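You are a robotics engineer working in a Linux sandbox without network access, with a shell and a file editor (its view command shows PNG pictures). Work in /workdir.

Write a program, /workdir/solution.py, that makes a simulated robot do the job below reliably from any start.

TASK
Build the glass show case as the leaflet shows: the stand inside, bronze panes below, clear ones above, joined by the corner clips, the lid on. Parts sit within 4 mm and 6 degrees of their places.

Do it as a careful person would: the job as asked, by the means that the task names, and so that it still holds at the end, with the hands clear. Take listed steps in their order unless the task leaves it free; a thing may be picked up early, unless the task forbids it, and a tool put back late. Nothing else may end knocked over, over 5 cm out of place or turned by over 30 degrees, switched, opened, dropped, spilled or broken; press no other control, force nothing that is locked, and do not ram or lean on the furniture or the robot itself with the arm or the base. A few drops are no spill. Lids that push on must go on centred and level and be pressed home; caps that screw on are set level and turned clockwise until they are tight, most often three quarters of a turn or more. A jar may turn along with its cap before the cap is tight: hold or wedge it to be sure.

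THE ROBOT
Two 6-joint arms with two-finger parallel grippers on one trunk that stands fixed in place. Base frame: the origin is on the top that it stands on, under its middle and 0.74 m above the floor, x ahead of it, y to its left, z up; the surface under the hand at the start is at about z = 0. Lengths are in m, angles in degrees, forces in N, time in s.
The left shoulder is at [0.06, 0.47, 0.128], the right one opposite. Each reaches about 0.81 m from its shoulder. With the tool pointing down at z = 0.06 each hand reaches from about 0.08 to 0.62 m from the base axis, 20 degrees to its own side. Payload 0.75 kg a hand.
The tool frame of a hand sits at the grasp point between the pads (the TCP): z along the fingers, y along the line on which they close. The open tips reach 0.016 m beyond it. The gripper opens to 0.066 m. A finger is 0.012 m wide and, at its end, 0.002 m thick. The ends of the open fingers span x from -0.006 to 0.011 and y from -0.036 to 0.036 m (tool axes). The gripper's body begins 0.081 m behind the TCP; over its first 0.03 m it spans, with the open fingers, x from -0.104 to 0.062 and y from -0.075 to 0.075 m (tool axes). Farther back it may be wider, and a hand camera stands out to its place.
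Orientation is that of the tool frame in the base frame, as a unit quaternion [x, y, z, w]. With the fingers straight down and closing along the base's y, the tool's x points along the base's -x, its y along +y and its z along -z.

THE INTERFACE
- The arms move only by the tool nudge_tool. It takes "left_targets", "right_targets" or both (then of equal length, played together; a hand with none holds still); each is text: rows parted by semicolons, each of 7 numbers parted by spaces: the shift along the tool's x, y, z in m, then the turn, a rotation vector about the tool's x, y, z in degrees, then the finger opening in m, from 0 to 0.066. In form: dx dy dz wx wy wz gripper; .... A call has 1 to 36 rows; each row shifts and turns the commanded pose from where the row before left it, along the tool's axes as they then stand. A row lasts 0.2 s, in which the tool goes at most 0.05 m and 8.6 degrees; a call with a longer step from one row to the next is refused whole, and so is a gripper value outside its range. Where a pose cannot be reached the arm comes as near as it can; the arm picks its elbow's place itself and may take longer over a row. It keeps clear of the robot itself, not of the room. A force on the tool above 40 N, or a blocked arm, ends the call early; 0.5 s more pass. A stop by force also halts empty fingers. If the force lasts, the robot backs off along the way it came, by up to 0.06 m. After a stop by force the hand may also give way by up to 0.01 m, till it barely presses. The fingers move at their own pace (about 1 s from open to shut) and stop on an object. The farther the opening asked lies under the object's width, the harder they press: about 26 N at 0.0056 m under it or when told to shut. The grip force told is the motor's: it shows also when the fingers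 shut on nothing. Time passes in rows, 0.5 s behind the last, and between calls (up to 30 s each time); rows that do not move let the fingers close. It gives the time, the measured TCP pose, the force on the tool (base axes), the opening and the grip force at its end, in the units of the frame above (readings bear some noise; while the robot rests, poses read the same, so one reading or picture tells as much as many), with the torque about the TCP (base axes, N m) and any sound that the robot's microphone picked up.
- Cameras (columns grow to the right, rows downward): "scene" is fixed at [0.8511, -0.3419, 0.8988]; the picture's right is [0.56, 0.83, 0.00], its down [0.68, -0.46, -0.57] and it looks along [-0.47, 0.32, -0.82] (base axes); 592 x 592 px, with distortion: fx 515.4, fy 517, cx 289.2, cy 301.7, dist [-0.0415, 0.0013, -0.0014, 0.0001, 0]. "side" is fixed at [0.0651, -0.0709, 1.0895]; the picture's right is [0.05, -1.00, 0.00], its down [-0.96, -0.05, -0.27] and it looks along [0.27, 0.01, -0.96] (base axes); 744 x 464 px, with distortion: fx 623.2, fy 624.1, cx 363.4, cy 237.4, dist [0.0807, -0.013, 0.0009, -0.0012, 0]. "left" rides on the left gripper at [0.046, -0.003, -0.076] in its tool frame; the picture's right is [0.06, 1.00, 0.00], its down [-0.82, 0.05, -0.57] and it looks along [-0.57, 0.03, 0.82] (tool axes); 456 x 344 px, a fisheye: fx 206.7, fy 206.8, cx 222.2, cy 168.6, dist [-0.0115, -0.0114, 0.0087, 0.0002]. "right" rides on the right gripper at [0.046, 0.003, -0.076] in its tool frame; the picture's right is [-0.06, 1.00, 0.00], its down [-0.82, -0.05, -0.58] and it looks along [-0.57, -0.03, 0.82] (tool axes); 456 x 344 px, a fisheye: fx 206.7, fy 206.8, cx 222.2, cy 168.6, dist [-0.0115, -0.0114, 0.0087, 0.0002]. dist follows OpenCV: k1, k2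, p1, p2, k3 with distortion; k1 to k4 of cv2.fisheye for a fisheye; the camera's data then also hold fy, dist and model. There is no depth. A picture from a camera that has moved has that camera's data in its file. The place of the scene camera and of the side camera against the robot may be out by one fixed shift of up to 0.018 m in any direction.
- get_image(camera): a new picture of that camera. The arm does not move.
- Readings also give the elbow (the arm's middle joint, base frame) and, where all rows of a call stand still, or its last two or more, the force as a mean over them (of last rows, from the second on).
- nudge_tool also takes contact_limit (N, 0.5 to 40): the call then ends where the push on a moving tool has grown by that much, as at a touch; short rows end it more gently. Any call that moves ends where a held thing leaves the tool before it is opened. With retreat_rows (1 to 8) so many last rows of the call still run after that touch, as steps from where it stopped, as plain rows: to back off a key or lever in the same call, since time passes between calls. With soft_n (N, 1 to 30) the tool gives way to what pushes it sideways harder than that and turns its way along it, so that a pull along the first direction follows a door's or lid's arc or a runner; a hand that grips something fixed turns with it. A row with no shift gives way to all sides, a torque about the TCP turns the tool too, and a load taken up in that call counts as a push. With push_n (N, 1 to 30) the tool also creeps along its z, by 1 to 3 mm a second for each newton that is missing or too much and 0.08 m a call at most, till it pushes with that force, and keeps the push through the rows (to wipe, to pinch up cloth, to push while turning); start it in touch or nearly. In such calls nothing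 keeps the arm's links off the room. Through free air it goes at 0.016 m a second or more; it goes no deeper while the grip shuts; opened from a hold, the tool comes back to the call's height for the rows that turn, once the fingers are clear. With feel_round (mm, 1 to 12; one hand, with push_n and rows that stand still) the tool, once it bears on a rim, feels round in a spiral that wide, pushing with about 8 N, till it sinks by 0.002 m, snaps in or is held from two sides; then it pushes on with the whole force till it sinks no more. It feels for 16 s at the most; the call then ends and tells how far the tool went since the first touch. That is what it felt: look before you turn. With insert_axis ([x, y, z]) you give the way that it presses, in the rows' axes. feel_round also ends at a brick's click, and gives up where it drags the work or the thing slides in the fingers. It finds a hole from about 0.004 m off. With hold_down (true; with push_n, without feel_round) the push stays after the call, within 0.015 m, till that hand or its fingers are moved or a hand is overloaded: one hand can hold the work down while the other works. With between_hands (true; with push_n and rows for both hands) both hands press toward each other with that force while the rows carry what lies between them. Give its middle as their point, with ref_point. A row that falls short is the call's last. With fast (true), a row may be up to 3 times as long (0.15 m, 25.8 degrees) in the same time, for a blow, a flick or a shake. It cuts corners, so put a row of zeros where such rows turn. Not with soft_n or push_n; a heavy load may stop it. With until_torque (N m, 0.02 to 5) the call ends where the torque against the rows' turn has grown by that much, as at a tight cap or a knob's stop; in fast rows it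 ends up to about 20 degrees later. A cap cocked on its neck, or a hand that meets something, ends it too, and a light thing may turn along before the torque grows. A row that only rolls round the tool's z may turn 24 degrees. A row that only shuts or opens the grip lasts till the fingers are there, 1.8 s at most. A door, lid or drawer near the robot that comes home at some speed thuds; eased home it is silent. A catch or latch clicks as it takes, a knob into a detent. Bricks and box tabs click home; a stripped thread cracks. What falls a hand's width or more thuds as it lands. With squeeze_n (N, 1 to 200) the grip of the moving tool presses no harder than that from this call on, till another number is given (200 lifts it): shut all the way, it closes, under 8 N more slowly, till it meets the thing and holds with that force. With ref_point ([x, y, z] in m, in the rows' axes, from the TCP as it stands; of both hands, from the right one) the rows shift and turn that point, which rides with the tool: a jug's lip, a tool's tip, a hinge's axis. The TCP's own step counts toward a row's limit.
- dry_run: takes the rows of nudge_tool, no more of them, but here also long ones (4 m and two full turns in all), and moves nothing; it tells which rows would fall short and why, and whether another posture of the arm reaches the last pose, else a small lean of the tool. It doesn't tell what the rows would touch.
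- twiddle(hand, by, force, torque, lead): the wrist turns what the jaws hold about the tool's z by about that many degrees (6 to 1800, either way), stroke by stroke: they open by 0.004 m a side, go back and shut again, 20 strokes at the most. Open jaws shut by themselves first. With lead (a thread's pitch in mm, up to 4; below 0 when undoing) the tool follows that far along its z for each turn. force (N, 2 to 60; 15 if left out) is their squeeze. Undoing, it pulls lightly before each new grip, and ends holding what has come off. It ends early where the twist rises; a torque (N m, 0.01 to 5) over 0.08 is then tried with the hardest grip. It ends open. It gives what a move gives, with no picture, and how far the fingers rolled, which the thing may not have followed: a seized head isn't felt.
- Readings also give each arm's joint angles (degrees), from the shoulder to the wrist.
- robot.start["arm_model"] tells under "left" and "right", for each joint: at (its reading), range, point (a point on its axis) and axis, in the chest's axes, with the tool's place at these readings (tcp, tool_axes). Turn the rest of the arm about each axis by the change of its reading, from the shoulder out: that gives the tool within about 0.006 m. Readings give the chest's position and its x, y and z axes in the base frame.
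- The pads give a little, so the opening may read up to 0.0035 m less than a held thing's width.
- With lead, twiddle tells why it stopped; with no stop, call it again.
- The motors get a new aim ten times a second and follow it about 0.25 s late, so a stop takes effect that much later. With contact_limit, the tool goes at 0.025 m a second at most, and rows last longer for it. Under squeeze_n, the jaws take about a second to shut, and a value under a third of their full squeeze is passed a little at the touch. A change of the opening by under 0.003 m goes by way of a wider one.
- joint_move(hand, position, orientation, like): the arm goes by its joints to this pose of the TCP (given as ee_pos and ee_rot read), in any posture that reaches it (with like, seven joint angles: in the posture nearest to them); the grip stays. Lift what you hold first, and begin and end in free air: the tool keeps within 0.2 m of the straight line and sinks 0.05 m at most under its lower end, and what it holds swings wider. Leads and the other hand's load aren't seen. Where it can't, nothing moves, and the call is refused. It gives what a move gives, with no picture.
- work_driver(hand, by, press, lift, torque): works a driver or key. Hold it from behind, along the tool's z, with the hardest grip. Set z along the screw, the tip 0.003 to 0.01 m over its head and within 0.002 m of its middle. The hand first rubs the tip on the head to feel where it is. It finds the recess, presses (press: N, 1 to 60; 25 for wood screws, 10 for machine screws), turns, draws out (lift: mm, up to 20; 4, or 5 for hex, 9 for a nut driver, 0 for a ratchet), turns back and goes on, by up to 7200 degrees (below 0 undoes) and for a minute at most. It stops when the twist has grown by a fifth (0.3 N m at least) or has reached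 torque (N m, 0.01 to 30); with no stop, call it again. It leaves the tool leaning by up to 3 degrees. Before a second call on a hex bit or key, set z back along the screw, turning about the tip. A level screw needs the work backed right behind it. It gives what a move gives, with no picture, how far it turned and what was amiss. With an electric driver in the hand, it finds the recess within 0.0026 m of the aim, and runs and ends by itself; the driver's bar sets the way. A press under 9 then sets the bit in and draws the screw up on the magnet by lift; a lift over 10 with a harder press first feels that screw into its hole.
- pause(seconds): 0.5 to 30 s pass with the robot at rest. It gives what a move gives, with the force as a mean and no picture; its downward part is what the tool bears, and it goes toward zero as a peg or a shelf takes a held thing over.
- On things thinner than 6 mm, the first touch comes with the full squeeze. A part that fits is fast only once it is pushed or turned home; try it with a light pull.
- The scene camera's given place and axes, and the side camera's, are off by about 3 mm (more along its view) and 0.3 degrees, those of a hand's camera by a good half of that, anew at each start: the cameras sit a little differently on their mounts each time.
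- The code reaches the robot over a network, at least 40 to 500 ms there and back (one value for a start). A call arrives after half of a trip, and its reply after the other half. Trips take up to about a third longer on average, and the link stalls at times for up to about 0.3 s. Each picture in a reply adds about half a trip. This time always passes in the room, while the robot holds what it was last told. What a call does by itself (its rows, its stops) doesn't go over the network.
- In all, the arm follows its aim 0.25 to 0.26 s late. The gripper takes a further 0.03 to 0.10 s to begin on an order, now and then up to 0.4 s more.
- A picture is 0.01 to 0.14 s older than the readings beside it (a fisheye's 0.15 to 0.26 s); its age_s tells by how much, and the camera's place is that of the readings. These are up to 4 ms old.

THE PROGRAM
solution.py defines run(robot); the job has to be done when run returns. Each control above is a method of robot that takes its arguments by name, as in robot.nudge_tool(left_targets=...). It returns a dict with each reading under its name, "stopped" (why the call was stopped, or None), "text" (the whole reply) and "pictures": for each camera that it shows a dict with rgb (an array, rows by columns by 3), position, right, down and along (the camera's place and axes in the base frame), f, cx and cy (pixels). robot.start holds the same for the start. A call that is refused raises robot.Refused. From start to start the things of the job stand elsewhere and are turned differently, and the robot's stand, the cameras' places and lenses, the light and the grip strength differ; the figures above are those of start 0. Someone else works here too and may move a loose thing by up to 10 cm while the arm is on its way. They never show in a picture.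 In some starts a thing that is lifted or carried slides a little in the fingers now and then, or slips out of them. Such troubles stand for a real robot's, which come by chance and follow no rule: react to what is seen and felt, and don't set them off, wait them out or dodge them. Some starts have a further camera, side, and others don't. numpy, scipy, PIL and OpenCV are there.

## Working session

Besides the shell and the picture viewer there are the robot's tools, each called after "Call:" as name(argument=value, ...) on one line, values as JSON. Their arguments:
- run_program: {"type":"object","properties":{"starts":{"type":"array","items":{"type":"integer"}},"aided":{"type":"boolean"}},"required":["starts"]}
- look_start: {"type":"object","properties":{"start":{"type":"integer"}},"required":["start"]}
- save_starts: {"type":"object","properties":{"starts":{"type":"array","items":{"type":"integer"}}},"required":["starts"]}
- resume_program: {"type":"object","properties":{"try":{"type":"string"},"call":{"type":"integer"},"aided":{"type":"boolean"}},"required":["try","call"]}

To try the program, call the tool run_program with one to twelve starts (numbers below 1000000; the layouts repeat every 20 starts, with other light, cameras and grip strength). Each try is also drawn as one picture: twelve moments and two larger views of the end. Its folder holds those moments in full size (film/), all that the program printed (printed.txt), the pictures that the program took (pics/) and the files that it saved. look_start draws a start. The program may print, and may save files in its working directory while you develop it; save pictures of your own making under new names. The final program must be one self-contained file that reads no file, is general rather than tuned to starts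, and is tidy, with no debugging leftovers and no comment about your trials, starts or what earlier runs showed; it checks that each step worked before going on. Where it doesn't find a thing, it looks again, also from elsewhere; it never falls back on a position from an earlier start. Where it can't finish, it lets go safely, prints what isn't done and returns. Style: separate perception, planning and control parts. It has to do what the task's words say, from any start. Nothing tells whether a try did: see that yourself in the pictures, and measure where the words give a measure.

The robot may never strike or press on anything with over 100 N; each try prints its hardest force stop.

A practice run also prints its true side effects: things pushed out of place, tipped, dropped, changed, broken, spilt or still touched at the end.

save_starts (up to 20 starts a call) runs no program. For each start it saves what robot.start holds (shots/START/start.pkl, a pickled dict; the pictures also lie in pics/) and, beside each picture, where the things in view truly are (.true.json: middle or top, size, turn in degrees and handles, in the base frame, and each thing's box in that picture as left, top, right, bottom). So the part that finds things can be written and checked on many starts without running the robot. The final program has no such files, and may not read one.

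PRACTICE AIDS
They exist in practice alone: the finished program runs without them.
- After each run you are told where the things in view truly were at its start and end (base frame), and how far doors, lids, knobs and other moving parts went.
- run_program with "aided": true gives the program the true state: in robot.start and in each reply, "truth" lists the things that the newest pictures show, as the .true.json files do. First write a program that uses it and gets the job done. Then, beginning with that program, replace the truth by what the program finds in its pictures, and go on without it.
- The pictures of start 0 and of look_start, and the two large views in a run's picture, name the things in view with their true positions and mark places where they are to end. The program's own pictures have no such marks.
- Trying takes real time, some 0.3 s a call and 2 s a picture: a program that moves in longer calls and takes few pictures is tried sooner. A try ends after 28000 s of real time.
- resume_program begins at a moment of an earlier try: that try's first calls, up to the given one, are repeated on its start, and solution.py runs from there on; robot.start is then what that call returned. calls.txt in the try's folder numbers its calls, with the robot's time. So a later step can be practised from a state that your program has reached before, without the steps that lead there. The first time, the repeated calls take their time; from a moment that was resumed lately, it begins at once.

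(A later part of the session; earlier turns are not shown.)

```bash
cd /workdir; cat src/80_job.py
```

```text
class Crew:
    """Takes the two hands through free air, and takes pictures with them."""

    def __init__(self, robot):
        base = locate_robot(robot)
        self.world, self.hands = World(base), []
        self.hands += [Hand(robot, side, base, self.hands) for side in SIDES]
        self.sight = Sight(robot, self.world, self.hands)
        self.viewpoints = collections.deque(maxlen=5)

    def other(self, hand):
        return self.hands[1 - self.hands.index(hand)]

    def obstacles(self, hand):
        return union([self.world.obstacles([hand.part]), self.other(hand).outline()])

    def room(self, hand):
        load = None if hand.part is None else hand.part.shape.body.at(hand.hold)
        return Room(hand, self.obstacles(hand), max(hand.width, hand.opening), load)

    def go(self, hand, choices, insist=True):
        """Takes the arm to the first of some postures to which there is a way."""
        room = self.room(hand)
        for joints in itertools.islice((joints for joints in choices if joints is not None), 6):
            route = room.route(hand.joints, joints)
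            if route is not None:
                return hand.follow(route)
        if insist and self.other(hand).part is None and self.park(self.other(hand)):
            return self.go(hand, choices, False)
        raise Trouble(f"there is no free way for the {hand.side} arm")

    def park(self, hand):
        """Takes an arm out of the way; tells whether it had to move."""
        parked = np.radians([-5 if hand.side == "left" else 5, -35, 125, 0, 80, 0])
        moving = travel(hand.joints, parked) > 0.02
        if moving:
            self.go(hand, [parked], False)
        return moving

    def make_way(self, hand, tools):
        """Parks the other arm unless it is well clear of this one, and of its load, at all these tool poses."""
        other = self.other(hand)
        bodies = [hand.outline(joints) for joints in map(hand.model.solve, tools) if joints is not None]
        bodies += [hand.part.shape.body.at(tool @ hand.hold) for tool in tools if hand.part is not None]
        if any(body.gaps(other.outline()).min() < 35 * MM for body in bodies):
            self.park(other)

    def rise_clear(self, hand):
        """Lifts a hand straight up, as little as will free it."""
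        room, tool = self.room(hand), hand.tool()
        rises = [(height, hand.model.solve(raised(tool, height))) for height in np.arange(0, 0.1, 0.015)]
        costs = [(np.maximum(8 * MM - room.gaps(joints), 0).sum() + 0.05 * height, height) for height, joints in rises if joints is not None]
        if costs and min(costs)[1] > 0:
            hand.glide([raised(tool, min(costs)[1])])

    def inspect(self, spots, distances=(0.22, 0.28), elevations=(50, 66, 84)):
        """Pictures of some spots on one side of the case, each from another direction."""
        hand, views = self.hands[int(spots[0][1] < 0)], []
        hand.opening = WIDE_OPEN
        for x, y in spots:
            target = np.array([x, y, 0.03])
            ways = [(effort + sameness(target, hand.model.camera(joints), self.viewpoints), joints)
                    for effort, joints in vantages(hand, self.room(hand), target, distances, elevations, 12)]
            if ways:
                self.go(hand, [joints for _, joints in cheapest_first(ways)])
                views.append(self.sight.look(hand))
                self.viewpoints.append(views[-1].pose)
        return views

    def explore(self):
        """Calibrates both arms over the bench, and finds the loose parts at the board's two ends."""
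        for hand in self.hands:
            hand.synchronise()
            self.sight.look(hand)
        views = []
        for hand, side in zip(self.hands, (1, -1)):
            self.park(self.other(hand))
            views += self.inspect([(0.02, 0.14 * side)])
            views += self.inspect([(x, 0.36 * side) for x in (0.13, 0, 0.06)])
        find_missing(self.sight, views)

    def search(self):
        """Looks for the missing parts: closely where they were last seen, and then all over the table."""
        missed = [part.pose[:2, 3] for part in self.world.forgotten[::-1] if self.world.lacks(part.shape)][:1]
        near = missed[0] if missed else (0, 0.36)
        spots = sorted(corners((-0.16, 0.04, 0.24), (-0.46, -0.28, -0.09, 0.09, 0.28, 0.46)), key=lambda spot: np.linalg.norm(spot - near))
        rounds = [([spot] * 4, (0.18, 0.22, 0.28), (40, 54, 70)) for spot in missed] + [([spot] * 3,) for spot in spots]
        for arguments in rounds[:None if any(shape.rests for shape in self.world.lacking()) else 5]:
            with contextlib.suppress(Trouble):
                find_missing(self.sight, self.inspect(*arguments))
            if not self.world.lacking():
                return
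        raise Hopeless(f"a {self.world.lacking()[0].name} cannot be found")


# ======================================================================================
# The job
# ======================================================================================

class Builder(Crew):
    """Does the leaflet's steps, checks each, and goes on after those that fail."""

    HOVER = 7 * MM
    PATIENCE = 24

    def fetch(self, part, hand, grip):
        """Picks a part up, after a last look at it from just above."""
        hand.opening = opening_for(part.shape, grip)
        rise = headroom(part.top(), part.pose @ grip.tool, hand.opening)
        self.make_way(hand, [raised(part.pose @ grip.tool, height) for height in (0, 0.06)])
        self.go(hand, [posture(hand, raised(part.pose @ grip.tool, rise))])
        pose = confirm(self.sight, self.sight.look(hand), part)
        if pose is None:
            self.world.forget(part)
            raise Trouble(f"the {part.shape.name} is not where it was")
        part.pose, tool = pose, pose @ grip.tool
        self.world.untouched.discard(part)
        try:
            hand.reach([raised(tool, rise - 8 * MM), tool], 2 * MM)
            hand.close_on(part, grip)
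        except Trouble:
            for each in [part] + self.world.lying_near(part, 0.1):
                self.world.forget(each)
            raise
        self.lift(hand)

    def lift(self, hand):
        """Lifts what was just gripped, a pane first just clear of its slot. What lies badly in the fingers is put back."""
        part, tool, pose = hand.part, hand.tool(), hand.part.pose
        slotted = isinstance(part.shape, Pane)
        for height in (part.shape.depth + 7 * MM, LIFT) if slotted else (LIFT,):
            hand.reach([raised(tool, height)], 6 * MM, 7 * MM)
            if not self.holds_well(hand) and len(part.failures) < 2:
                hand.lower(raised(tool, slotted * (hand.off_centre() - 5 * MM)))
                part.pose = pose
                self.let_go(hand)
                self.world.forget(part)
                raise Trouble(f"the {part.shape.name} lay badly in the fingers")

    def holds_well(self, hand):
        part, view = hand.part, self.sight.look(hand)
        if isinstance(part.shape, Pane):
            hand.grasp(part, hand.grip, raised(part.pose, -slide_of_pane(view, hand)))
            part.recognised = True
        else:
            self.measure_held(hand, [view], {})
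        return hand.feels(hand.grip) and part.recognised and hand.off_centre() < part.shape.off_centre

    def pass_over(self, part, passing, taker, grip):
        """Hands a part from one hand to the other in mid-air."""
        giver = passing.giver
        self.make_way(giver, [passing.pose @ inverse(giver.hold)])
        self.go(giver, [posture(giver, passing.pose @ inverse(giver.hold))])
        self.sight.look(giver)
        taker.opening = opening_for(part.shape, grip)
        self.go(taker, [posture(taker, part.pose @ grip.tool @ shift(0, 0, -STAND_OFF))])
        view = self.sight.look(taker)
        spread = spread_about(part.pose, part.pose @ grip.tool, mm_deg(2.5, 2.5, 2.5, 1.2, 1.2, 1.2))
        found = self.sight.measure([view], {part: (part.pose, spread)}, 16)[part]
        if found.support < 0.15:
            raise Trouble(f"the {taker.side} hand does not see the {part.shape.name} that it is to take")
        error = found.pose @ inverse(part.pose)
        try:
            taker.reach([found.pose @ grip.tool @ shift(0, 0, -back) for back in (STAND_OFF - 10 * MM, 0)], 2 * MM)
            taker.close_on(part, grip, error)
        finally:
            free = giver if part.holder is taker else taker
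            free.release(part.shape.play + 6 * MM)
            free.glide([free.tool() @ shift(0, 0, -STAND_OFF)], 6 * MM)

    def guesses(self, hand, place):
        """Where the parts that will bear the held one are taken to be, and how surely."""
        return {part: (part.place, np.diag(part.shape.slack)) for part, _ in self.world.bearers(hand.part.shape, place)}

    def measure_held(self, hand, views, others):
        """Measures how the part lies in the hand, whose own picture comes first, and some other parts along with it."""
        part = hand.part
        findings = measure_in_hand(self.sight, views, hand, others)
        for each, found in findings.items():
            each.pose = found.pose
        hand.hold, part.recognised = inverse(hand.tool()) @ part.pose, findings[part].support > 0.28

    def watch(self, hand, place, unlike):
        """Brings the other hand's camera to where it best sees the held part come to a place; gives its pose."""
        watcher, part, hover = self.other(hand), hand.part, raised(place, hand.part.shape.depth + self.HOVER)
        tool = hover @ inverse(hand.hold)
        opaque = [part.shape.solid.at(hover)] if part.shape.opaque else []
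        murky = [each.solid() for each in self.world.parts if each.shape is BRONZE and each is not part]
        hiders = union([self.world.hiders([part]), fingers(round(hand.width / MM)).at(tool)] + opaque + murky)
        guesses, camera = {part: (hover, hand.spread_of_part()), **self.guesses(hand, place)}, tool @ hand.model.seat()
        doubts = [(each.shape, at, np.linalg.inv(spread @ spread.T) + 0.3 * hand.lens.information(camera, each.shape, at, hiders))
                  for each, (at, spread) in guesses.items()]
        low, high = (hand.outline(hand.model.solve(pose @ inverse(hand.hold))) for pose in (place, hover))
        room = Room(watcher, union([self.obstacles(watcher), low]), WIDE_OPEN)
        watcher.opening = WIDE_OPEN
        mouth = apply(raised(place, part.shape.depth), part.shape.keys)
        self.go(watcher, watching(watcher, room, union([hiders, high]), mouth, doubts, unlike))
        return watcher.model.camera(watcher.joints)

    def survey(self, hand, place):
        """Measures the held part and its bearers with both hands' cameras; gives the pose in which it will sit."""
        views = [self.sight.look(each) for each in (hand, self.other(hand))]
        self.measure_held(hand, views, self.guesses(hand, place))
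        return self.world.seat_for(hand.part.shape, place)

    def line_up(self, hand, place, seat, entry):
        """Brings the held part over its opening, ready for the stroke; gives its seat as last seen."""
        for _ in range(3):
            tool, keys = seat @ entry.touch @ inverse(hand.hold), apply(hand.hold, hand.part.shape.keys)
            far = np.abs(hand.misses(raised(tool, self.HOVER), keys)).max() > 3 * MM
            if far:
                hand.glide([raised(tool, self.HOVER)], free=True)
            hand.line_up(tool, keys, 0.6 * MM)
            if not far:
                break
            seat = self.survey(hand, place)
        return seat

    def enter(self, hand, place, seat, entry):
        """Takes the held part into its opening and presses it home; tells whether it sits."""
        part, shape = hand.part, hand.part.shape
        middle = shape.keys.mean(0)
        hand.stroke(apply(seat @ entry.touch, middle)[2] - entry.dip, apply(hand.hold, middle))
        if entry.path:
            hand.glide([seat @ pose @ inverse(hand.hold) for pose in entry.path], 3 * MM)
        if part.height_over(seat) > shape.depth - 4 * MM:
            return False
        for press in (2.5 * MM, 5 * MM):
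            hand.glide([raised(seat, -press) @ inverse(hand.hold)], 3 * MM)
            seat = self.survey(hand, place)
            if not 2 * MM < part.height_over(seat) < shape.depth - 5 * MM:
                break
        return part.recognised and part.height_over(seat) < 2 * MM

    def true_up(self, hand, place):
        """Brings a seated part, and with it those that bear it, upright and over its place."""
        part, push = hand.part, np.zeros(6)
        for _ in range(3):
            if part.sideways_of(place) < part.shape.leeway or not self.guesses(hand, place):
                break
            push = 0.5 * (push + offset(part.pose, place) * (1, 1, 0, 0, 0, 1))
            hand.glide([nudged(raised(place, -1.5 * MM), push) @ inverse(hand.hold)], 2 * MM)
            self.survey(hand, place)

    def approach(self, hand, place):
        """Carries the held part to a little way over its opening."""
        hover = raised(place @ hand.part.shape.entry(0).touch, self.HOVER) @ inverse(hand.hold)
        self.make_way(hand, [raised(hover, height) for height in (-0.02, 0.04)])
        self.go(hand, [posture(hand, raised(hover, height)) for height in (22 * MM, 14 * MM)])

    def insert(self, hand, place):
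        """Puts the held part into a place, trying in several ways and watching from more than one side."""
        part, shape, planned, cameras = hand.part, hand.part.shape, hand.hold, []
        self.approach(hand, place)
        for attempt in range(6):
            if attempt % 2 == 0:
                cameras.append(self.watch(hand, place, cameras))
            seat, entry = self.survey(hand, place), shape.entry(attempt)
            part.tired = not hand.feels(hand.grip)
            if part.tired or np.linalg.norm(offset(planned, hand.hold)[3:]) > 10 * DEG:
                raise Trouble(f"the {shape.name} has slid in the fingers")
            seat = self.line_up(hand, place, seat, entry)
            if self.enter(hand, place, seat, entry):
                return self.true_up(hand, place)
            clear = raised(seat, shape.depth + self.HOVER) @ inverse(hand.hold)
            hand.glide([raised(hand.tool(), clear[2, 3] - hand.tool()[2, 3] + 4 * MM),
                        raised(seat @ shape.entry(attempt + 1).touch, self.HOVER) @ inverse(hand.hold)], free=True)
        part.tired = True
        raise Trouble(f"the {shape.name} would not go in")

    def set_down(self, hand, pose):
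        """Lowers the held part until it bears on the board or the table."""
        planned = hand.hold
        self.make_way(hand, [raised(pose @ inverse(planned), height) for height in (0, 0.06)])
        self.go(hand, [posture(hand, raised(pose @ inverse(planned), LIFT))])
        hold = hand.hold if self.holds_well(hand) else planned
        hand.lower(raised(pose @ inverse(hold), -2 * MM))
        hand.part.pose = shift(*(hand.part.pose - pose)[:2, 3], 0) @ pose

    def let_go(self, hand):
        part = hand.part
        hand.release(part.shape.play)
        hand.reach([raised(hand.tool(), headroom(part.top(), hand.tool(), hand.opening))], 6 * MM, 7 * MM)

    def check(self, part):
        """Looks with both hands at a part that was just built in; if it does not sit, it is to be taken again."""
        views = [self.sight.look(hand) for hand in self.hands]
        fits = [self.sight.measure(views, {part: (pose, np.diag(2 * part.shape.slack))})[part] for pose in (part.pose, part.place)]
        found = max(fits, key=lambda each: each.support)
        part.pose = found.pose
        if found.support < 0.15:
            self.world.forget(part)
            raise Trouble(f"the {part.shape.name} has left its place")
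        if part.height_over(part.place) > 4 * MM and len(part.failures) < 3:
            part.place = None
            raise Trouble(f"the {part.shape.name} does not sit")

    def deliver(self, part, transfer):
        hand = transfer.hand
        if transfer.final or not part.shape.rests:
            place = hand.right_way_up(transfer.goal)
            self.insert(hand, place)
            part.place, part.racked = (place, False) if transfer.final else (None, True)
        else:
            self.set_down(hand, transfer.goal)
        self.let_go(hand)
        if transfer.final:
            self.check(part)

    def plan(self, shape):
        """The part to move next, and how: one of the shape that comes next, or one that has to be put away first."""
        held = [hand.part for hand in self.hands if hand.part is not None]
        if held and (held[0].tired or held[0].shape is not shape or self.world.lacking()):
            held[0].tired = False
            return held[0], Planner(self.world, self.hands, held[0]).put_away()
        part, transfer = choose(self.world, self.hands, held or self.world.spare(shape))
        stuck = transfer.hand is None and shape.rests and not held
        return make_room(self.world, self.hands, part) if stuck else (part, transfer)

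    def advance(self, shape):
        """Moves one part."""
        part, transfer = self.plan(shape)
        if transfer.hand is None:
            part.tired = part.holder is not None
            if part.holder is None:
                self.world.forget(part)
            raise Trouble(f"there is no way to move the {part.shape.name}")
        try:
            if part.holder is None:
                self.fetch(part, *(transfer.passing[:2] if transfer.passing else transfer[1:3]))
            if transfer.passing:
                self.pass_over(part, transfer.passing, transfer.hand, transfer.grip)
            self.deliver(part, transfer)
        except Trouble:
            again = any(np.allclose(earlier.goal, transfer.goal) for earlier in part.failures)
            part.tired = part.holder is not None and (part.tired or again)
            part.failures.append(transfer)
            raise

    def recover(self):
        """Notes what the hands no longer hold, and lifts them clear."""
        for hand in self.hands:
            if hand.has_lost_part():
                self.world.forget(hand.part)
                hand.release(0.02)
            self.rise_clear(hand)

    def build(self):
        self.explore()
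        for _ in range(self.PATIENCE):
            try:
                self.recover()
                while (shape := self.world.next_shape()) is not None:
                    if self.world.lacking() and all(hand.part is None for hand in self.hands):
                        self.search()
                    else:
                        self.advance(shape)
                return
            except Trouble as trouble:
                print(f"Setback: {trouble}.")
        raise Hopeless("too many steps have failed")

    def finish(self):
        """Puts down whatever is still held, and takes both hands away from the work."""
        with contextlib.suppress(Trouble):
            self.recover()
        for hand in self.hands:
            if hand.part is not None:
                with contextlib.suppress(Trouble):
                    hand.part.tired = True
                    self.advance(hand.part.shape)
        for hand in self.hands:
            with contextlib.suppress(Trouble):
                self.park(hand)


def run(robot):
    builder = None
    try:
        builder = Builder(robot)
        builder.build()
    except (Trouble, Hopeless) as reason:
        print(f"Giving up: {reason}.")
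    if builder is not None:
        builder.finish()
    left = [(shape, builder.world.open_places(shape) if builder else shape.places) for shape in BUILD_ORDER]
    left = [f"{len(places)} x {shape.name}" for shape, places in left if places]
    print("Not built in: " + ", ".join(left) + "." if left else "The show case is built.")
```

```bash
cd /workdir; cat src/70_control.py; grep -n "def slide_of_pane" -A32 src/*.py
```

```text
# ======================================================================================
# Control
# ======================================================================================

class Lag:
    """How far an arm's joints stay off their aims; it is learnt on the way.

    For each joint the terms are: a constant, sag under weight, friction, and friction that grows with weight.
    """

    USUAL = np.radians([(0, 0, 0.15, 0), (-0.17, -0.2, 0.42, 0.13), (0, -0.13, 0.1, 0.08),
                        (0, -0.7, 0.11, 0), (0, -0.6, 0.13, 0), (0, -0.5, 0.13, 0)])
    SPREAD = np.radians([(0.03, 0, 0.05, 0), (0.15, 0.1, 0.2, 0.08), (0.15, 0.06, 0.15, 0.06),
                         (0.04, 0.3, 0.04, 0), (0.04, 0.3, 0.04, 0), (0.04, 0, 0.04, 0)])
    NOISE = np.radians([0.12, 0.16, 0.22, 0.2, 0.25, 0.2])

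    def __init__(self, arm):
        self.arm, self.terms, self.covariance = arm, self.USUAL, self.SPREAD[..., None] ** 2 * np.eye(4)

    def factors(self, joints, heading):
        weight = self.arm.weight(joints)
        return np.stack(np.broadcast_arrays(1, weight, heading, heading * np.abs(weight)), 1)

    def aim_for(self, joints, heading=0):
        """What the motors must be told for the joints to stop at these angles when they come with this heading."""
        return joints + (self.factors(joints, heading) * self.terms).sum(1)

    def learn(self, aim, joints, heading, moved):
        factors = self.factors(joints, heading) * moved[:, None]
        leverage = np.einsum("jab,jb->ja", self.covariance, factors)
        gain = leverage / ((leverage * factors).sum(1) + self.NOISE ** 2)[:, None]
        self.terms = self.terms + gain * np.clip(aim - self.aim_for(joints, heading), -1.2 * DEG, 1.2 * DEG)[:, None]
        self.covariance = self.covariance - gain[..., None] * leverage[:, None] + (0.12 * self.SPREAD[..., None]) ** 2 * np.eye(4)


class Hand:
    """One arm with its gripper: sends it along joint paths, making up for sag and friction."""

    WAIST, SHOULDER, ELBOW, ROLL = np.eye(6)[[0, 1, 2, 5]]

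    def __init__(self, robot, side, base, hands):
        self.robot, self.side, self.hands = robot, side, hands
        self.arm = Arm(side, robot.start)
        self.model = Calibration(self.arm, base)
        self.part = self.hold = self.grip = None
        self.read(robot.start)
        self.aim, self.opening = self.joints, WIDE_OPEN
        self.heading, self.lag = np.zeros(6), Lag(self.arm)
        self.lens = View(robot.start["pictures"][side])
        self.lens.blockers = self.in_own_sight(WIDE_OPEN)

    def read(self, reply):
        self.joints, self.width = self.arm.read(reply), reply[self.side + "_width"]
        self.carry()

    def carry(self):
        if self.part is not None and self.part.holder is self:
            self.part.pose = self.tool() @ self.hold

    def tool(self):
        return self.model.tool(self.joints)

    def expect_camera(self, noise):
        return self.model.expect(lambda x: self.model.camera(self.joints, x), noise)

    def outline(self, joints=None):
        links = self.model.links(self.joints if joints is None else joints)
        return union([outline(links, self.width), TURRET.at(links[0])])

    def in_own_sight(self, width):
        """The parts of the hand that its camera sees, in the camera's frame."""
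        return union([fingers(round(width / MM)), RAIL]).at(inverse(self.model.seat()))

    def grasp(self, part, grip, pose):
        """Notes that a part, at about this pose, is in the hand; the pads let it only slide and turn between them."""
        pad, actual = grip.tool @ shift(*PAD), inverse(pose) @ self.tool() @ shift(*PAD)
        if part.shape.round_grip:
            pad = turn(EZ, np.arctan2(actual[1, 1], actual[0, 1]) - np.arctan2(pad[1, 1], pad[0, 1])) @ pad
        slip = motion_of(inverse(pad) @ actual) * (1, 0, 1, 0, 1, 0)
        self.part, self.grip, self.hold = part, grip, inverse(pad @ motion(slip) @ shift(*-PAD))
        part.holder, part.racked = self, False
        self.carry()

    def right_way_up(self, goal):
        """Describes the held part by that twin of it whose z points up at a goal; gives the goal for this twin."""
        twin = max(self.part.shape.twins, key=lambda each: round((goal @ each)[2, 2], 1))
        self.hold, self.grip = self.hold @ twin, self.grip._replace(tool=inverse(twin) @ self.grip.tool)
        self.carry()
        return goal @ twin

    def feels(self, grip):
        """Whether the opening is that of fingers shut on a part with this grip."""
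        return max(MM, grip.width - 4.5 * MM) < self.width < grip.width + 2.5 * MM

    def has_lost_part(self):
        return self.part is not None and self.part.holder is self and self.width < MM

    def off_centre(self):
        """How far the pads hold the part from the planned point."""
        return np.linalg.norm(apply(inverse(self.hold), PAD) - apply(self.grip.tool, PAD))

    def close_on(self, part, grip, error=np.eye(4)):
        """Shuts the fingers on a part; error is how this hand's reckoning differs from that of the part's pose."""
        opening, pose = self.opening, error @ part.pose
        self.set_opening(0, 2)
        if not self.feels(grip):
            self.set_opening(opening)
            raise Trouble(f"the fingers missed the {part.shape.name}")
        self.grasp(part, grip, pose)

    def release(self, play):
        if self.part is not None and self.part.holder is self:
            self.part.holder = None
        self.part = None
        self.set_opening(max(self.opening, self.width + 2 * MM + play))

    def spread_of_part(self, slid=0):
        """The spread of the held part's pose; slid is how much more it may have slid and turned between the pads."""
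        return spread_about(self.part.pose, self.tool() @ shift(*PAD), self.part.shape.in_hand + slid)

    def present_grip(self):
        return Grip(inverse(self.hold), self.grip.width)

    def take_reply(self, reply):
        for hand in self.hands:
            hand.read(reply)

    def synchronise(self):
        """Sets the commanded pose, which the rows build on, to a known one where the hand stands."""
        aim = self.lag.aim_for(self.joints)
        pose = self.arm.tool(aim)
        like = np.insert(np.degrees(aim * self.arm.signs), 2, 0)
        try:
            self.take_reply(self.robot.joint_move(hand=self.side, position=pose[:3, 3].tolist(), like=like.tolist(),
                                                  orientation=Rotation.from_matrix(pose[:3, :3]).as_quat().tolist()))
        except self.robot.Refused:
            aim = self.joints
        self.aim, self.heading = aim, np.zeros(6)

    def send(self, aims):
        """Plays one row for each aim."""
        for first in range(0, len(aims), 36):
            poses = [self.arm.tool(aim) for aim in [self.aim] + aims[first:first + 36]]
            steps = [motion_of(inverse(one) @ other) / np.repeat([1, DEG], 3) for one, other in zip(poses, poses[1:])]
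            rows = "; ".join(" ".join(f"{value:.7f}" for value in [*step, self.opening]) for step in steps)
            try:
                reply = self.robot.nudge_tool(**{self.side + "_targets": rows})
            except self.robot.Refused as refusal:
                self.synchronise()
                raise Trouble(f"the {self.side} arm refused a move: {refusal}") from refusal
            self.aim = aims[first:first + 36][-1]
            self.take_reply(reply)
            if reply["stopped"] or "out of reach" in reply["text"]:
                for hand in self.hands if reply["stopped"] else [self]:
                    hand.synchronise()
                raise Trouble(f"the {self.side} arm: {reply['stopped'] or 'out of reach'}")
            for hand in self.hands:
                if hand.has_lost_part():
                    raise Trouble(f"the {hand.part.shape.name} slipped out of the {hand.side} hand")

    def play(self, path, free):
        """Goes through postures, one for each row; in free air it learns how far the joints fall short."""
        aims, run = [], np.zeros(6)
        for before, joints in zip([self.joints] + path, path):
            step = joints - before
            run = step + run * (run * step >= 0)
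            self.heading = np.clip(self.heading + step / (0.06 * DEG), -1, 1)
            aims += [self.lag.aim_for(each, self.heading) for each in ((joints,) if aims else (before, joints))]
        self.send(aims + aims[-1:])
        if free:
            self.lag.learn(self.aim, self.joints, self.heading, np.abs(run) > 0.5 * DEG)

    def follow(self, waypoints):
        """Goes through joint waypoints in free air, easing in and out at each."""
        path = [self.joints]
        for waypoint in waypoints:
            path += self.leg(path[-1], waypoint)
        self.play(path[1:], True)

    def leg(self, start, end):
        """Rows between two postures that keep well within what a row may move."""
        count = 1
        while True:
            shares = np.linspace(0, 1, count + 1)
            shares = shares - 0.6 * np.sin(2 * np.pi * shares) / (2 * np.pi) * min(1, 6 / count)
            path = [start + share * (end - start) for share in shares]
            poses = [self.arm.tool(joints) for joints in path]
            steps = np.array([offset(one, other) for one, other in zip(poses, poses[1:])])
            excess = (np.linalg.norm(steps.reshape(-1, 2, 3), axis=2) / (0.036, 7.5 * DEG)).max()
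            if excess <= 1:
                return path[1:]
            count = max(count + 1, int(count * excess))

    def glide(self, tools, pace=4 * MM, free=False):
        """Goes in straight lines through tool poses."""
        path = []
        for before, tool in zip([self.tool()] + tools, tools):
            step = offset(before, tool)
            count = int(max(np.linalg.norm(step[:3]), 0.1 * np.linalg.norm(step[3:])) / pace) + 1
            path += [self.model.solve(nudged(before, step * share / count)) for share in range(1, count + 1)]
        if any(joints is None for joints in path):
            raise Trouble(f"the {self.side} arm cannot reach that far")
        self.play(path, free)

    def reach(self, tools, tolerance, pace=6 * MM):
        """Glides through tool poses in free air, and once or twice more to the last while the pads are not there."""
        self.glide(tools, pace, True)
        if np.linalg.norm(self.misses(tools[-1], PAD)) > tolerance + 9 * MM:
            raise Trouble(f"something is in the way of the {self.side} hand")
        for _ in range(2):
            if np.linalg.norm(self.misses(tools[-1], PAD)) > tolerance:
                self.glide(tools[-1:], pace, True)

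    def lower(self, tool):
        """Sinks to a tool pose stage by stage, but no farther once something bears the hand up."""
        heights = np.array([22, 15, 10, 5, 0]) * MM
        for height in heights[heights < self.tool()[2, 3] - tool[2, 3] - 4 * MM]:
            before = self.tool()[2, 3]
            self.glide([raised(tool, height)], 3 * MM)
            if self.tool()[2, 3] > max(tool[2, 3] + height + 5 * MM, before - 4 * MM):
                return

    def misses(self, tool, points, joints=None):
        """How far points of the tool frame are from where they would be at a tool pose."""
        return apply(tool, points) - apply(self.model.tool(self.joints if joints is None else joints), points)

    def nearest(self, tool, points):
        """The joints that bring points of the tool frame nearest to their goals while the elbow stays as it is."""
        joints, moving = self.joints.copy(), self.ELBOW == 0
        weights = 1 / (np.array([0.15, 0.15, 0.6]) * MM * np.sqrt(len(points)))
        for _ in range(3):
            jacobian = np.kron(np.eye(2), self.model.base()[:3, :3]) @ self.arm.jacobian(joints)[:, moving]
            rows = weights[:, None] * swing(points @ tool[:3, :3].T) @ jacobian
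            wanted = np.r_[(self.misses(tool, points, joints) * weights).ravel(), offset(self.model.tool(joints), tool)[3:] / DEG]
            joints[moving] += np.linalg.lstsq(np.r_[rows.reshape(-1, 5), jacobian[3:] / DEG], wanted, rcond=None)[0]
        return joints

    def astray(self, tool, points):
        """How far sideways of their goals a stroke of the shoulder alone would take the points."""
        goal = self.nearest(tool, points)
        stroked = self.joints + self.SHOULDER * (goal - self.joints)
        return np.linalg.norm(self.misses(self.model.tool(goal), points, stroked)[:, :2], axis=1).max()

    def line_up(self, tool, points, tolerance):
        """Sets the wrist and waist so that a stroke of the shoulder alone takes the points to their goals.

        Shoulder and elbow have much friction and rest meanwhile. The wrist takes no small steps, so it gets a jolt.
        """
        trim, light = np.zeros(6), 1 - self.SHOULDER - self.ELBOW
        for attempt in range(4):
            if self.astray(tool, points) < tolerance * (1 + 0.2 * attempt):
                return
            step = light * (self.nearest(tool, points) - self.joints)
            self.heading = self.ROLL + self.WAIST * np.clip(self.heading + step / (0.03 * DEG), -1, 1)
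            goal = self.joints + step
            aim = self.lag.aim_for(goal, self.heading * (1 - 0.5 * self.WAIST)) + trim
            self.send(self.leg(self.aim, aim - 5 * DEG * self.ROLL) + [aim] * 3)
            trim = 0.5 * trim + 0.4 * light * np.clip(goal - self.joints, -0.4 * DEG, 0.4 * DEG)

    def stroke(self, height, point):
        """Lowers a point of the tool frame to a height with the shoulder alone."""
        now, lower = (apply(self.model.tool(self.joints + step * self.SHOULDER), point)[2] for step in (0, DEG))
        angle = (height - now) / (lower - now) * DEG
        taken_up = self.aim + self.SHOULDER * (self.lag.aim_for(self.joints, 1) - self.aim)
        self.send([taken_up + share * angle * self.SHOULDER for share in (0, 0.3, 0.6, 0.85, 1, 1)])
        self.heading = np.where(self.SHOULDER, 1, self.heading)

    def set_opening(self, opening, rows=1):
        self.opening = float(np.clip(opening, 0, WIDE_OPEN))
        self.send([self.aim] * rows)


src/55_search.py:225:def slide_of_pane(view, hand):
src/55_search.py-226-    """How far a held pane has slid down between the pads, from the picture of that hand's camera."""
src/55_search.py-227-    shape, camera = PaneEdgeOn(hand.part.shape), hand.model.camera(hand.joints)
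src/55_search.py-228-    spread = hand.spread_of_part() * (0.8, 0.8, 0.8, 1, 0.4, 1)
src/55_search.py-229-
src/55_search.py-230-    def support(drop):
src/55_search.py-231-        pose = raised(hand.part.pose, -drop)
src/55_search.py-232-        return Fit(lambda x: [Sighting(view, shape, camera, pose @ motion(spread @ x[:6]), Pane.swell * x[6])], 7,
src/55_search.py-233-                   lambda x: None, (9, 3), 2000).support()[0]
src/55_search.py-234-
src/55_search.py-235-    return max(np.arange(0, 30, 5) * MM, key=lambda drop: support(drop) - 0.03 * (drop > 0))
src/55_search.py-236-
src/55_search.py-237-
```

```bash
cd /workdir; cat src/40_shapes.py; cat dev/mk.sh; cat dev/ed.py
```

```text
# ======================================================================================
# The things: their shapes (in mm), their edges as cameras see them, and how they are held and fitted
# ======================================================================================

QUARTERS = [turn(EZ, k * np.pi / 2) for k in range(4)]
NORMALS = np.array([quarter[:3, 0] for quarter in QUARTERS])
BOARD_TOP, PLINTH_TOP, WALL_LINE = 15 * MM, 43 * MM, 61 * MM

Grip = collections.namedtuple("Grip", "tool width")
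Entry = collections.namedtuple("Entry", "touch dip path")


def square(reach, height, length=None):
    """The four sides of a square about the z axis, in the order of NORMALS."""
    length = reach if length is None else length
    return np.array([apply(quarter, [(reach, -length, height), (reach, length, height)]) for quarter in QUARTERS]) * MM


def grips_at(point, closing, approach, tilts, width):
    """Grips on one point, leaning about the closing line, with the camera on either side."""
    ways = [(rot(closing, tilt * DEG) @ approach, side * closing) for tilt in tilts for side in (1, -1)]
    return [Grip(frame(np.c_[np.cross(y, z), y, z], np.array(point) * MM) @ shift(*-PAD), width * MM) for z, y in ways]


def turned_grips(grips, turns):
    return [Grip(pose @ grip.tool, grip.width) for pose in turns for grip in grips]


def resting(body, pose):
    """The pose lowered until the body stands on z = 0, centred over the origin."""
    points = apply(pose, body.points)
    return shift(*-(points.max(0) + points.min(0))[:2] / 2, -points[:, 2].min()) @ pose


class Bench:
    """What stays put: the table and what is around it, the board with the plinth and the racks, and the leaflet."""

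    BOARD = ((-135, 195), (-420, 420), (0, 15))
    plinth = box((-82, 82), (-82, 82), (15, 43))
    racks = union([box((-12, 149), (132 * side, 218 * side), (15, 31)) for side in (1, -1)])
    leaflet = hull([(x, y, z) for x, z in ((200, 0), (345, 270), (410, 270), (410, 0)) for y in (-570, -95)])
    table = box((-900, 900), (-1200, 1200), (-50, 0))
    walls = union([box((-900, 900), (-800, -608), (0, 1200)), box((420, 600), (-800, 900), (0, 1200)),
                   box((100, 600), (660, 900), (0, 1200))])
    fittings = union([box((-97, 97), (-97, 97), (15, 25)), plinth, racks, leaflet])
    hiders = union([box(*BOARD), plinth, racks, leaflet])
    body = union([table, block(*BOARD), fittings, walls])
    TABLE = np.array([0.385, 0.595])
    RIM = np.array([(195, -420, 15), (195, 420, 15), (-135, 420, 15), (-135, -420, 15)]) * MM

    def marks(self, eye):
        rim = np.stack([self.RIM, np.roll(self.RIM, -1, 0)], 1)
        toward = NORMALS @ eye.point
        far = toward < (self.RIM * NORMALS).sum(1)
        marks = eye.lines(rim[far], NORMALS[far], cue(TAN, 0.4, -0.8))
        far, near = toward < 0.082, toward > 0.09
        marks += eye.lines(square(82, 43)[far], NORMALS[far], BRIGHTER)
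        marks += eye.lines(square(82, 43)[near], NORMALS[near], ANY, 0.2)
        marks += eye.lines(square(82, 25, 56)[near], NORMALS[near], BRIGHTER, 0.2)
        marks += eye.lines(square(54.7, 43), NORMALS, cue(GREEN, 1), 0.3)
        marks += eye.lines(square(64.6, 43, 55), NORMALS, BRIGHTER, 0.3)
        return marks + eye.circle(15.2 * MM, PLINTH_TOP, ANY, 0.5)


class Fingers:
    """The two edges of each finger that the hand's own camera sees against the background."""

    EDGES = np.array([[(-3.36, 0.46, 10.9), (-24.25, 6.26, -46.6)], [(8.36, 2.83, 14.4), (14.2, 15.1, -14.3)]]) * MM
    OUTWARD = np.array([(-1, -1, 0), (0, 1, 1)])

    def __init__(self, width):
        self.edges = self.EDGES + EY * width / 2

    def marks(self, eye):
        mirror = np.array([1, -1, 1])
        return eye.lines([self.edges, self.edges * mirror], np.r_[self.OUTWARD, self.OUTWARD * mirror], BRIGHTER)


class Lathed:
    """A round brass piece, from the radii and heights of its profile."""

    CUE = cue(BRASS, 0.8, -0.2, 0.4)

    def __init__(self, profile):
        self.profile = np.array(profile, float)
        self.body = self.solid(32)

    def solid(self, count):
        rings = [ring(radius, height, count) for radius, height in self.profile]
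        return union([hull(np.r_[low, high]) for low, high in zip(rings, rings[1:])])

    def marks(self, eye):
        bearing, distance = np.arctan2(eye.point[1], eye.point[0]), np.hypot(*eye.point[:2]) / MM
        sides = [[rot(EZ, bearing + side * np.arccos(min(1, low[0] / distance))) @ (low[0], 0, end[1]) for end in (low, high)]
                 for low, high in zip(self.profile, self.profile[1:]) if low[0] == high[0] for side in (1, -1)]
        marks = eye.lines(np.array(sides) * MM, contrast=self.CUE)
        for radius, height in self.profile * MM:
            marks += eye.circle(radius, height, self.CUE)
        return eye.outline(marks, self.body)


class Shape:
    """A kind of part.

    places: its poses in the finished case. twins: the turns that leave it as it is. rests: how it can lie about,
    the way it is built in first. keys: the points that enter first, depth: how far they enter, and binds: how firmly
    it holds a neighbour along its axes. slack: how far it may be off its place once it is built in. play: how much
    wider than the part the fingers open, and off_centre: how far from the planned point they may hold it.
    """

    opaque = True
    round_grip = False
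    twins = [np.eye(4)]
    rests = tints = ()
    depth = 14 * MM
    binds = np.ones(3)
    play, leeway, off_centre = 20 * MM, 1.8 * MM, 7 * MM
    usual_support, swell = 0.38, 0
    in_hand = mm_deg(2, 0.6, 2, 1.5, 3, 1)
    sliding, longest_slide = mm_deg(2, 0, 2, 0, 3, 0), 8

    def apart(self, pose, other):
        """By how much two poses differ, at the point where they differ most."""
        points = self.body.points
        return min(np.linalg.norm(apply(pose @ twin, points) - apply(other, points), axis=1).max() for twin in self.twins)

    def makeshift(self, grip):
        """Whether a grip only serves to set the part down elsewhere or another way up."""
        return grip.width != self.grips[0].width

    def entry(self, attempt):
        """Relative to its place: the pose in which it comes to the opening, how far it dips, and its way on."""
        return Entry(shift(0, 0, self.depth), 7 * MM, [])


class Stand(Shape):
    """Its origin is the middle of its foot's underside."""

    name = "stand"
    round_grip = True
    lathed = Lathed([(14.7, 0), (14.7, 20), (8, 26), (8, 50), (21.7, 55), (21.7, 67.5)])
    body = union([cylinder(15, 0, 24), cylinder(8, 24, 50, 6), cylinder(22.3, 52, 68)])
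    solid = lathed.body
    twins = [turn(EZ, k * 15 * DEG) for k in range(24)]
    places = [shift(0, 0, 27 * MM)]
    depth = 16 * MM
    rests = [np.eye(4), resting(solid, turn(EY, 82.9 * DEG)), resting(solid, turn(EY, np.pi))]
    turns = (10, 360, 10)
    tints, darkest = [BRASS], 0
    grips = turned_grips(grips_at((0, 0, 60), EY, -EZ, (0, 15, 30, 45, 60, 82), 44)
                         + grips_at((0, 0, 57), EY, -EZ, (128, 140), 44) + grips_at((0, 0, 38), EY, -EZ, (64, 83), 16), twins)
    keys = ring(12, 0, 4) * MM
    slack = mm_deg(0.3, 0.3, 0.3, 0.7, 0.7, 0.01)
    swell = 0.5

    def marks(self, eye):
        return self.lathed.marks(eye) + eye.circle(14.7 * MM, 20 * MM, ANY, 0.7) + eye.circle(21.7 * MM, 67.5 * MM, ANY, 0.4)

    def entry(self, attempt):
        """It dips in with one side of its foot and wobbles, so that the hole's rim centres it."""
        def leaning(bearing, back, sunk):
            heading = turn(EZ, (100 * attempt + bearing) * DEG)
            return heading @ shift(-back * MM, 0, self.depth - sunk * MM) @ turn(EY, 6 * DEG) @ inverse(heading)

        wobble = [leaning(bearing, 0, 3) for bearing in range(0, 241, 60)]
        return Entry(leaning(0, 1, -1.6), 3 * MM, wobble + [shift(0, 0, self.depth - 7.5 * MM)])


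class Pane(Shape):
    """Its origin is the middle of its lower edge, its y its normal."""

    opaque = False
    body = solid = box((-54.5, 54.5), (-2.25, 2.25), (0, 109))
    edges = apply(shift(0, 0, 54.5 * MM) @ turn(EX, np.pi / 2), np.r_[square(54.5, 2.25), square(54.5, -2.25)])
    twins = QUARTERS[::2]
    grips = turned_grips(grips_at((0, 0, 92), EY, -EZ, (0, 15, 30), 5) + grips_at((5, 0, 95), EY, -EZ, (42,), 5)
                         + grips_at((22, 0, 94), EY, -EZ, (30, 42, 52), 5) + grips_at((36, 0, 93), EY, -EZ, (52, 61, 70), 5), twins)
    keys = np.array([(-54.5, 0, 0), (54.5, 0, 0)]) * MM
    binds = np.array([0.3, 1, 1])
    in_hand = mm_deg(2, 0.4, 2, 0.45, 3, 0.5)
    in_rack = mm_deg(1.2, 0.7, 0.3, 1.4, 0.15, 0.4)
    sliding, longest_slide = mm_deg(5, 0, 5, 0, 2, 0), 18
    usual_support, swell = 0.55, 0.8
    play, off_centre = 16 * MM, 8.5 * MM

    def __init__(self, name, rim_contrast, quarters, level, depth, slack):
        self.name, self.rim_contrast, self.depth, self.slack = name, rim_contrast, depth * MM, slack
        self.places = [QUARTERS[k] @ shift(0, WALL_LINE, level * MM) for k in quarters]

    def marks(self, eye):
        return eye.outline(eye.lines(self.edges, contrast=self.rim_contrast, weights=0.5), self.body)

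    def entry(self, attempt):
        """It goes in with one corner first, slides up to the end of the gap, and then comes level."""
        side, across = (-1) ** attempt, (0, 0, 1.5, -1.5)[attempt % 4] * MM

        def slanted(angle, beyond, sunk):
            corner = shift(side * beyond * MM, across, self.depth - sunk * MM)
            return corner @ about(side * self.keys[1], turn(EY, side * angle * DEG))

        return Entry(slanted(4, -3, 0), 5 * MM, [slanted(4, 2.5, 5), slanted(0, 1.5, 8)])


class PaneEdgeOn:
    """A pane as the hand that holds it sees it: a strip, whose ends tell most about how it lies."""

    ENDS = np.array([[(x, y, z) for y in (-1.6, 1.6)] for x, z in corners((-54.5, 54.5), (0, 109))]) * MM

    def __init__(self, pane):
        self.pane = pane

    def marks(self, eye):
        return self.pane.marks(eye) + eye.outline(eye.lines(self.ENDS, weights=7), self.pane.body)


class Clip(Shape):
    """Its origin is the middle of its post; its slotted arms run along x and y."""

    name = "clip"
    CUE = cue(WHITE, 1, -0.2, 0.25)
    SWAP = frame(np.array([[0.0, 1, 0], [1, 0, 0], [0, 0, -1]]))
    WALL = [(5.7, 15.5), (4.7, 15.5), (2.8, 11), (2.8, -11), (4.7, -15.5), (5.7, -15.5)]
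    arm = union([hull([(x, side * y, z) for x in (5, 23.6) for y, z in wall]) for wall in [WALL] for side in (1, -1)]
                + [box((5, 23.6), (-3, 3), (-1.5, 1.5))])
    solid = union([box((-5.7, 5.7), (-5.7, 5.7), (-15.5, 15.5)), arm, arm.at(SWAP)])
    body = union([box((-5.7, 23.6), (-5.7, 5.7), (-15.5, 15.5)), box((-5.7, 5.7), (-5.7, 23.6), (-15.5, 15.5))])
    twins = [np.eye(4), SWAP]
    places = [quarter @ shift(-WALL_LINE, -WALL_LINE, 138 * MM) for quarter in QUARTERS]
    rests = [resting(body, np.eye(4)), resting(body, turn(EX, np.pi / 2)), resting(body, turn(EX, -np.pi / 2)),
             resting(body, turn(EX, np.pi / 2) @ turn(EZ, -135 * DEG))]
    turns = (360, 360, 360, 360)
    tints, darkest = [GREY], 0.27
    grips = turned_grips(grips_at((17.5, 0, 5), EY, -EZ, (0, 15, 30, 45, 60), 11.4)
                         + grips_at((17.5, 0, -5), EY, EZ, (0, -15, -30, -45, -60), 11.4)
                         + grips_at((17.5, 0, 0), EY, -EX, (0,), 11.4)
                         + grips_at((9, 0, 4), EX, -EZ, (36, 45, 54, 63), 29.3)
                         + grips_at((9, 0, -4), EX, EZ, (-36, -45, -54, -63), 29.3)
                         + grips_at((7.4, 7.4, 7), unit(EX - EY), -EZ, (38, 45, 54, 63), 41.4)
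                         + grips_at((-1.8, -1.8, 0), EZ, unit(EX + EY), (0, 22, 45), 31), twins)
    keys = np.array([(16, 0, -15.5), (0, 16, -15.5)]) * MM
    slack = mm_deg(1.5, 1.5, 0.4, 1, 1, 1)
    play, off_centre = 16 * MM, 4.5 * MM

    def __init__(self):
        walls = np.array([[(y * side, z) for y, z in self.WALL] for side in (1, -1)])
        ends = np.concatenate([np.full((2, 6, 1), 23.6), walls], 2)
        lines = [np.stack([ends, np.roll(ends, 1, 1)], 2), np.stack([ends, ends - (17.9, 0, 0)], 2),
                 [[(x, -5.7, z), (x, 5.7, z)] for x, z in corners((-5.7, 5.7), (-15.5, 15.5))],
                 [[(23.6, -2.8, z), (23.6, 2.8, z)] for z in (-1.5, 1.5)]]
        lines = np.concatenate([np.reshape(group, (-1, 2, 3)) for group in lines]) * MM
        upright = np.array([[(x, x, -15.5), (x, x, 15.5)] for x in (-5.7, 5.7)]) * MM
        self.edges = np.r_[lines, apply(self.SWAP, lines), upright]

    def marks(self, eye):
        return eye.outline(eye.lines(self.edges, contrast=self.CUE), self.solid, creases=0.6)

    def entry(self, attempt):
        """It starts a little outside its place, so that the post clears the panes' ends; later attempts scan around that."""
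        outside = np.array([(1, 1), (1.9, 0.3), (1, 1), (0.3, 1.9), (2.1, 2.1), (-0.2, -0.2)])[attempt % 6] * MM
        return Entry(shift(*-outside, self.depth), 7.5 * MM, [])


class Lid(Shape):
    """Its origin is the middle of its skirt's lower edge."""

    name = "lid"
    round_grip = True
    knob = Lathed([(12, 28), (12, 42.5)])
    plate = union([box((-76, 76), (-76, 76), (8.3, 18)), box((-70.5, 70.5), (-70.5, 70.5), (0, 8.3))])
    body = solid = union([plate, cylinder(12, 18, 43)])
    twins = QUARTERS
    places = [shift(0, 0, 240 * MM)]
    rests = [np.eye(4)]
    turns = (90,)
    tints, darkest = [BROWN, BRASS], 0
    grips = turned_grips(grips_at((0, 0, 34), EY, -EZ, (0, 15, 30, 45), 24), Stand.twins)
    keys = np.array([apply(quarter, (61, 0, 0)) for quarter in QUARTERS]) * MM
    depth = 8 * MM
    slack = mm_deg(2, 2, 0.5, 0.5, 0.5, 1)

    def marks(self, eye):
        edges = eye.lines(np.r_[square(76, 18), square(76, 8.3), square(70.5, 0)], contrast=cue(BROWN, 0.6, 0.5))
        return eye.outline(edges, self.plate) + self.knob.marks(eye)

    def entry(self, attempt):
        """It dips a little, and comes level on the rest of its way."""
        return Entry(shift(0, 0, self.depth), 5 * MM, [np.eye(4)])


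BENCH, STAND, CLIP, LID = Bench(), Stand(), Clip(), Lid()
BRONZE = Pane("bronze pane", cue(AMBER, 1, 0.4, 0.2), (2, 0, 3, 1), 27.3, 15.7, mm_deg(0.5, 0.35, 0.2, 0.3, 0.1, 0.2))
CLEAR = Pane("clear pane", cue(AQUA, 1, 0.15, 0.2), (0, 2, 3, 1), 139, 14.5, mm_deg(1.2, 1.5, 0.4, 1.8, 0.3, 0.7))
BUILD_ORDER = (STAND, BRONZE, CLIP, CLEAR, LID)
RACK_SLOTS = [(shape, shift((5 + 42 * index) * MM, side * 175 * MM, BOARD_TOP) @ turn(EZ, np.pi / 2))
              for shape, side in ((BRONZE, 1), (CLEAR, -1)) for index in range(4)]


#!/bin/bash
# usage: mk.sh extra1.py extra2.py ...
cd /workdir; cat src/*.py dev/hooks.py "$@" dev/logger.py > solution.py; python3 -c "
import ast;ast.parse(open('solution.py').read())"
def sub(f,a,b,n=1):
    import glob
    f=glob.glob('/workdir/src/%s*'%f)[0] if f.isdigit() else f
    s=open(f).read(); assert a in s,(f,a); open(f,'w').write(s.replace(a,b) if n==0 else s.replace(a,b,n))
def between(f,a,b,new):
    import glob
    f=glob.glob('/workdir/src/%s*'%f)[0] if f.isdigit() else f
    s=open(f).read();i=s.index(a);j=len(s) if b is None else s.index(b,i);open(f,'w').write(s[:i]+new+s[j:])
```

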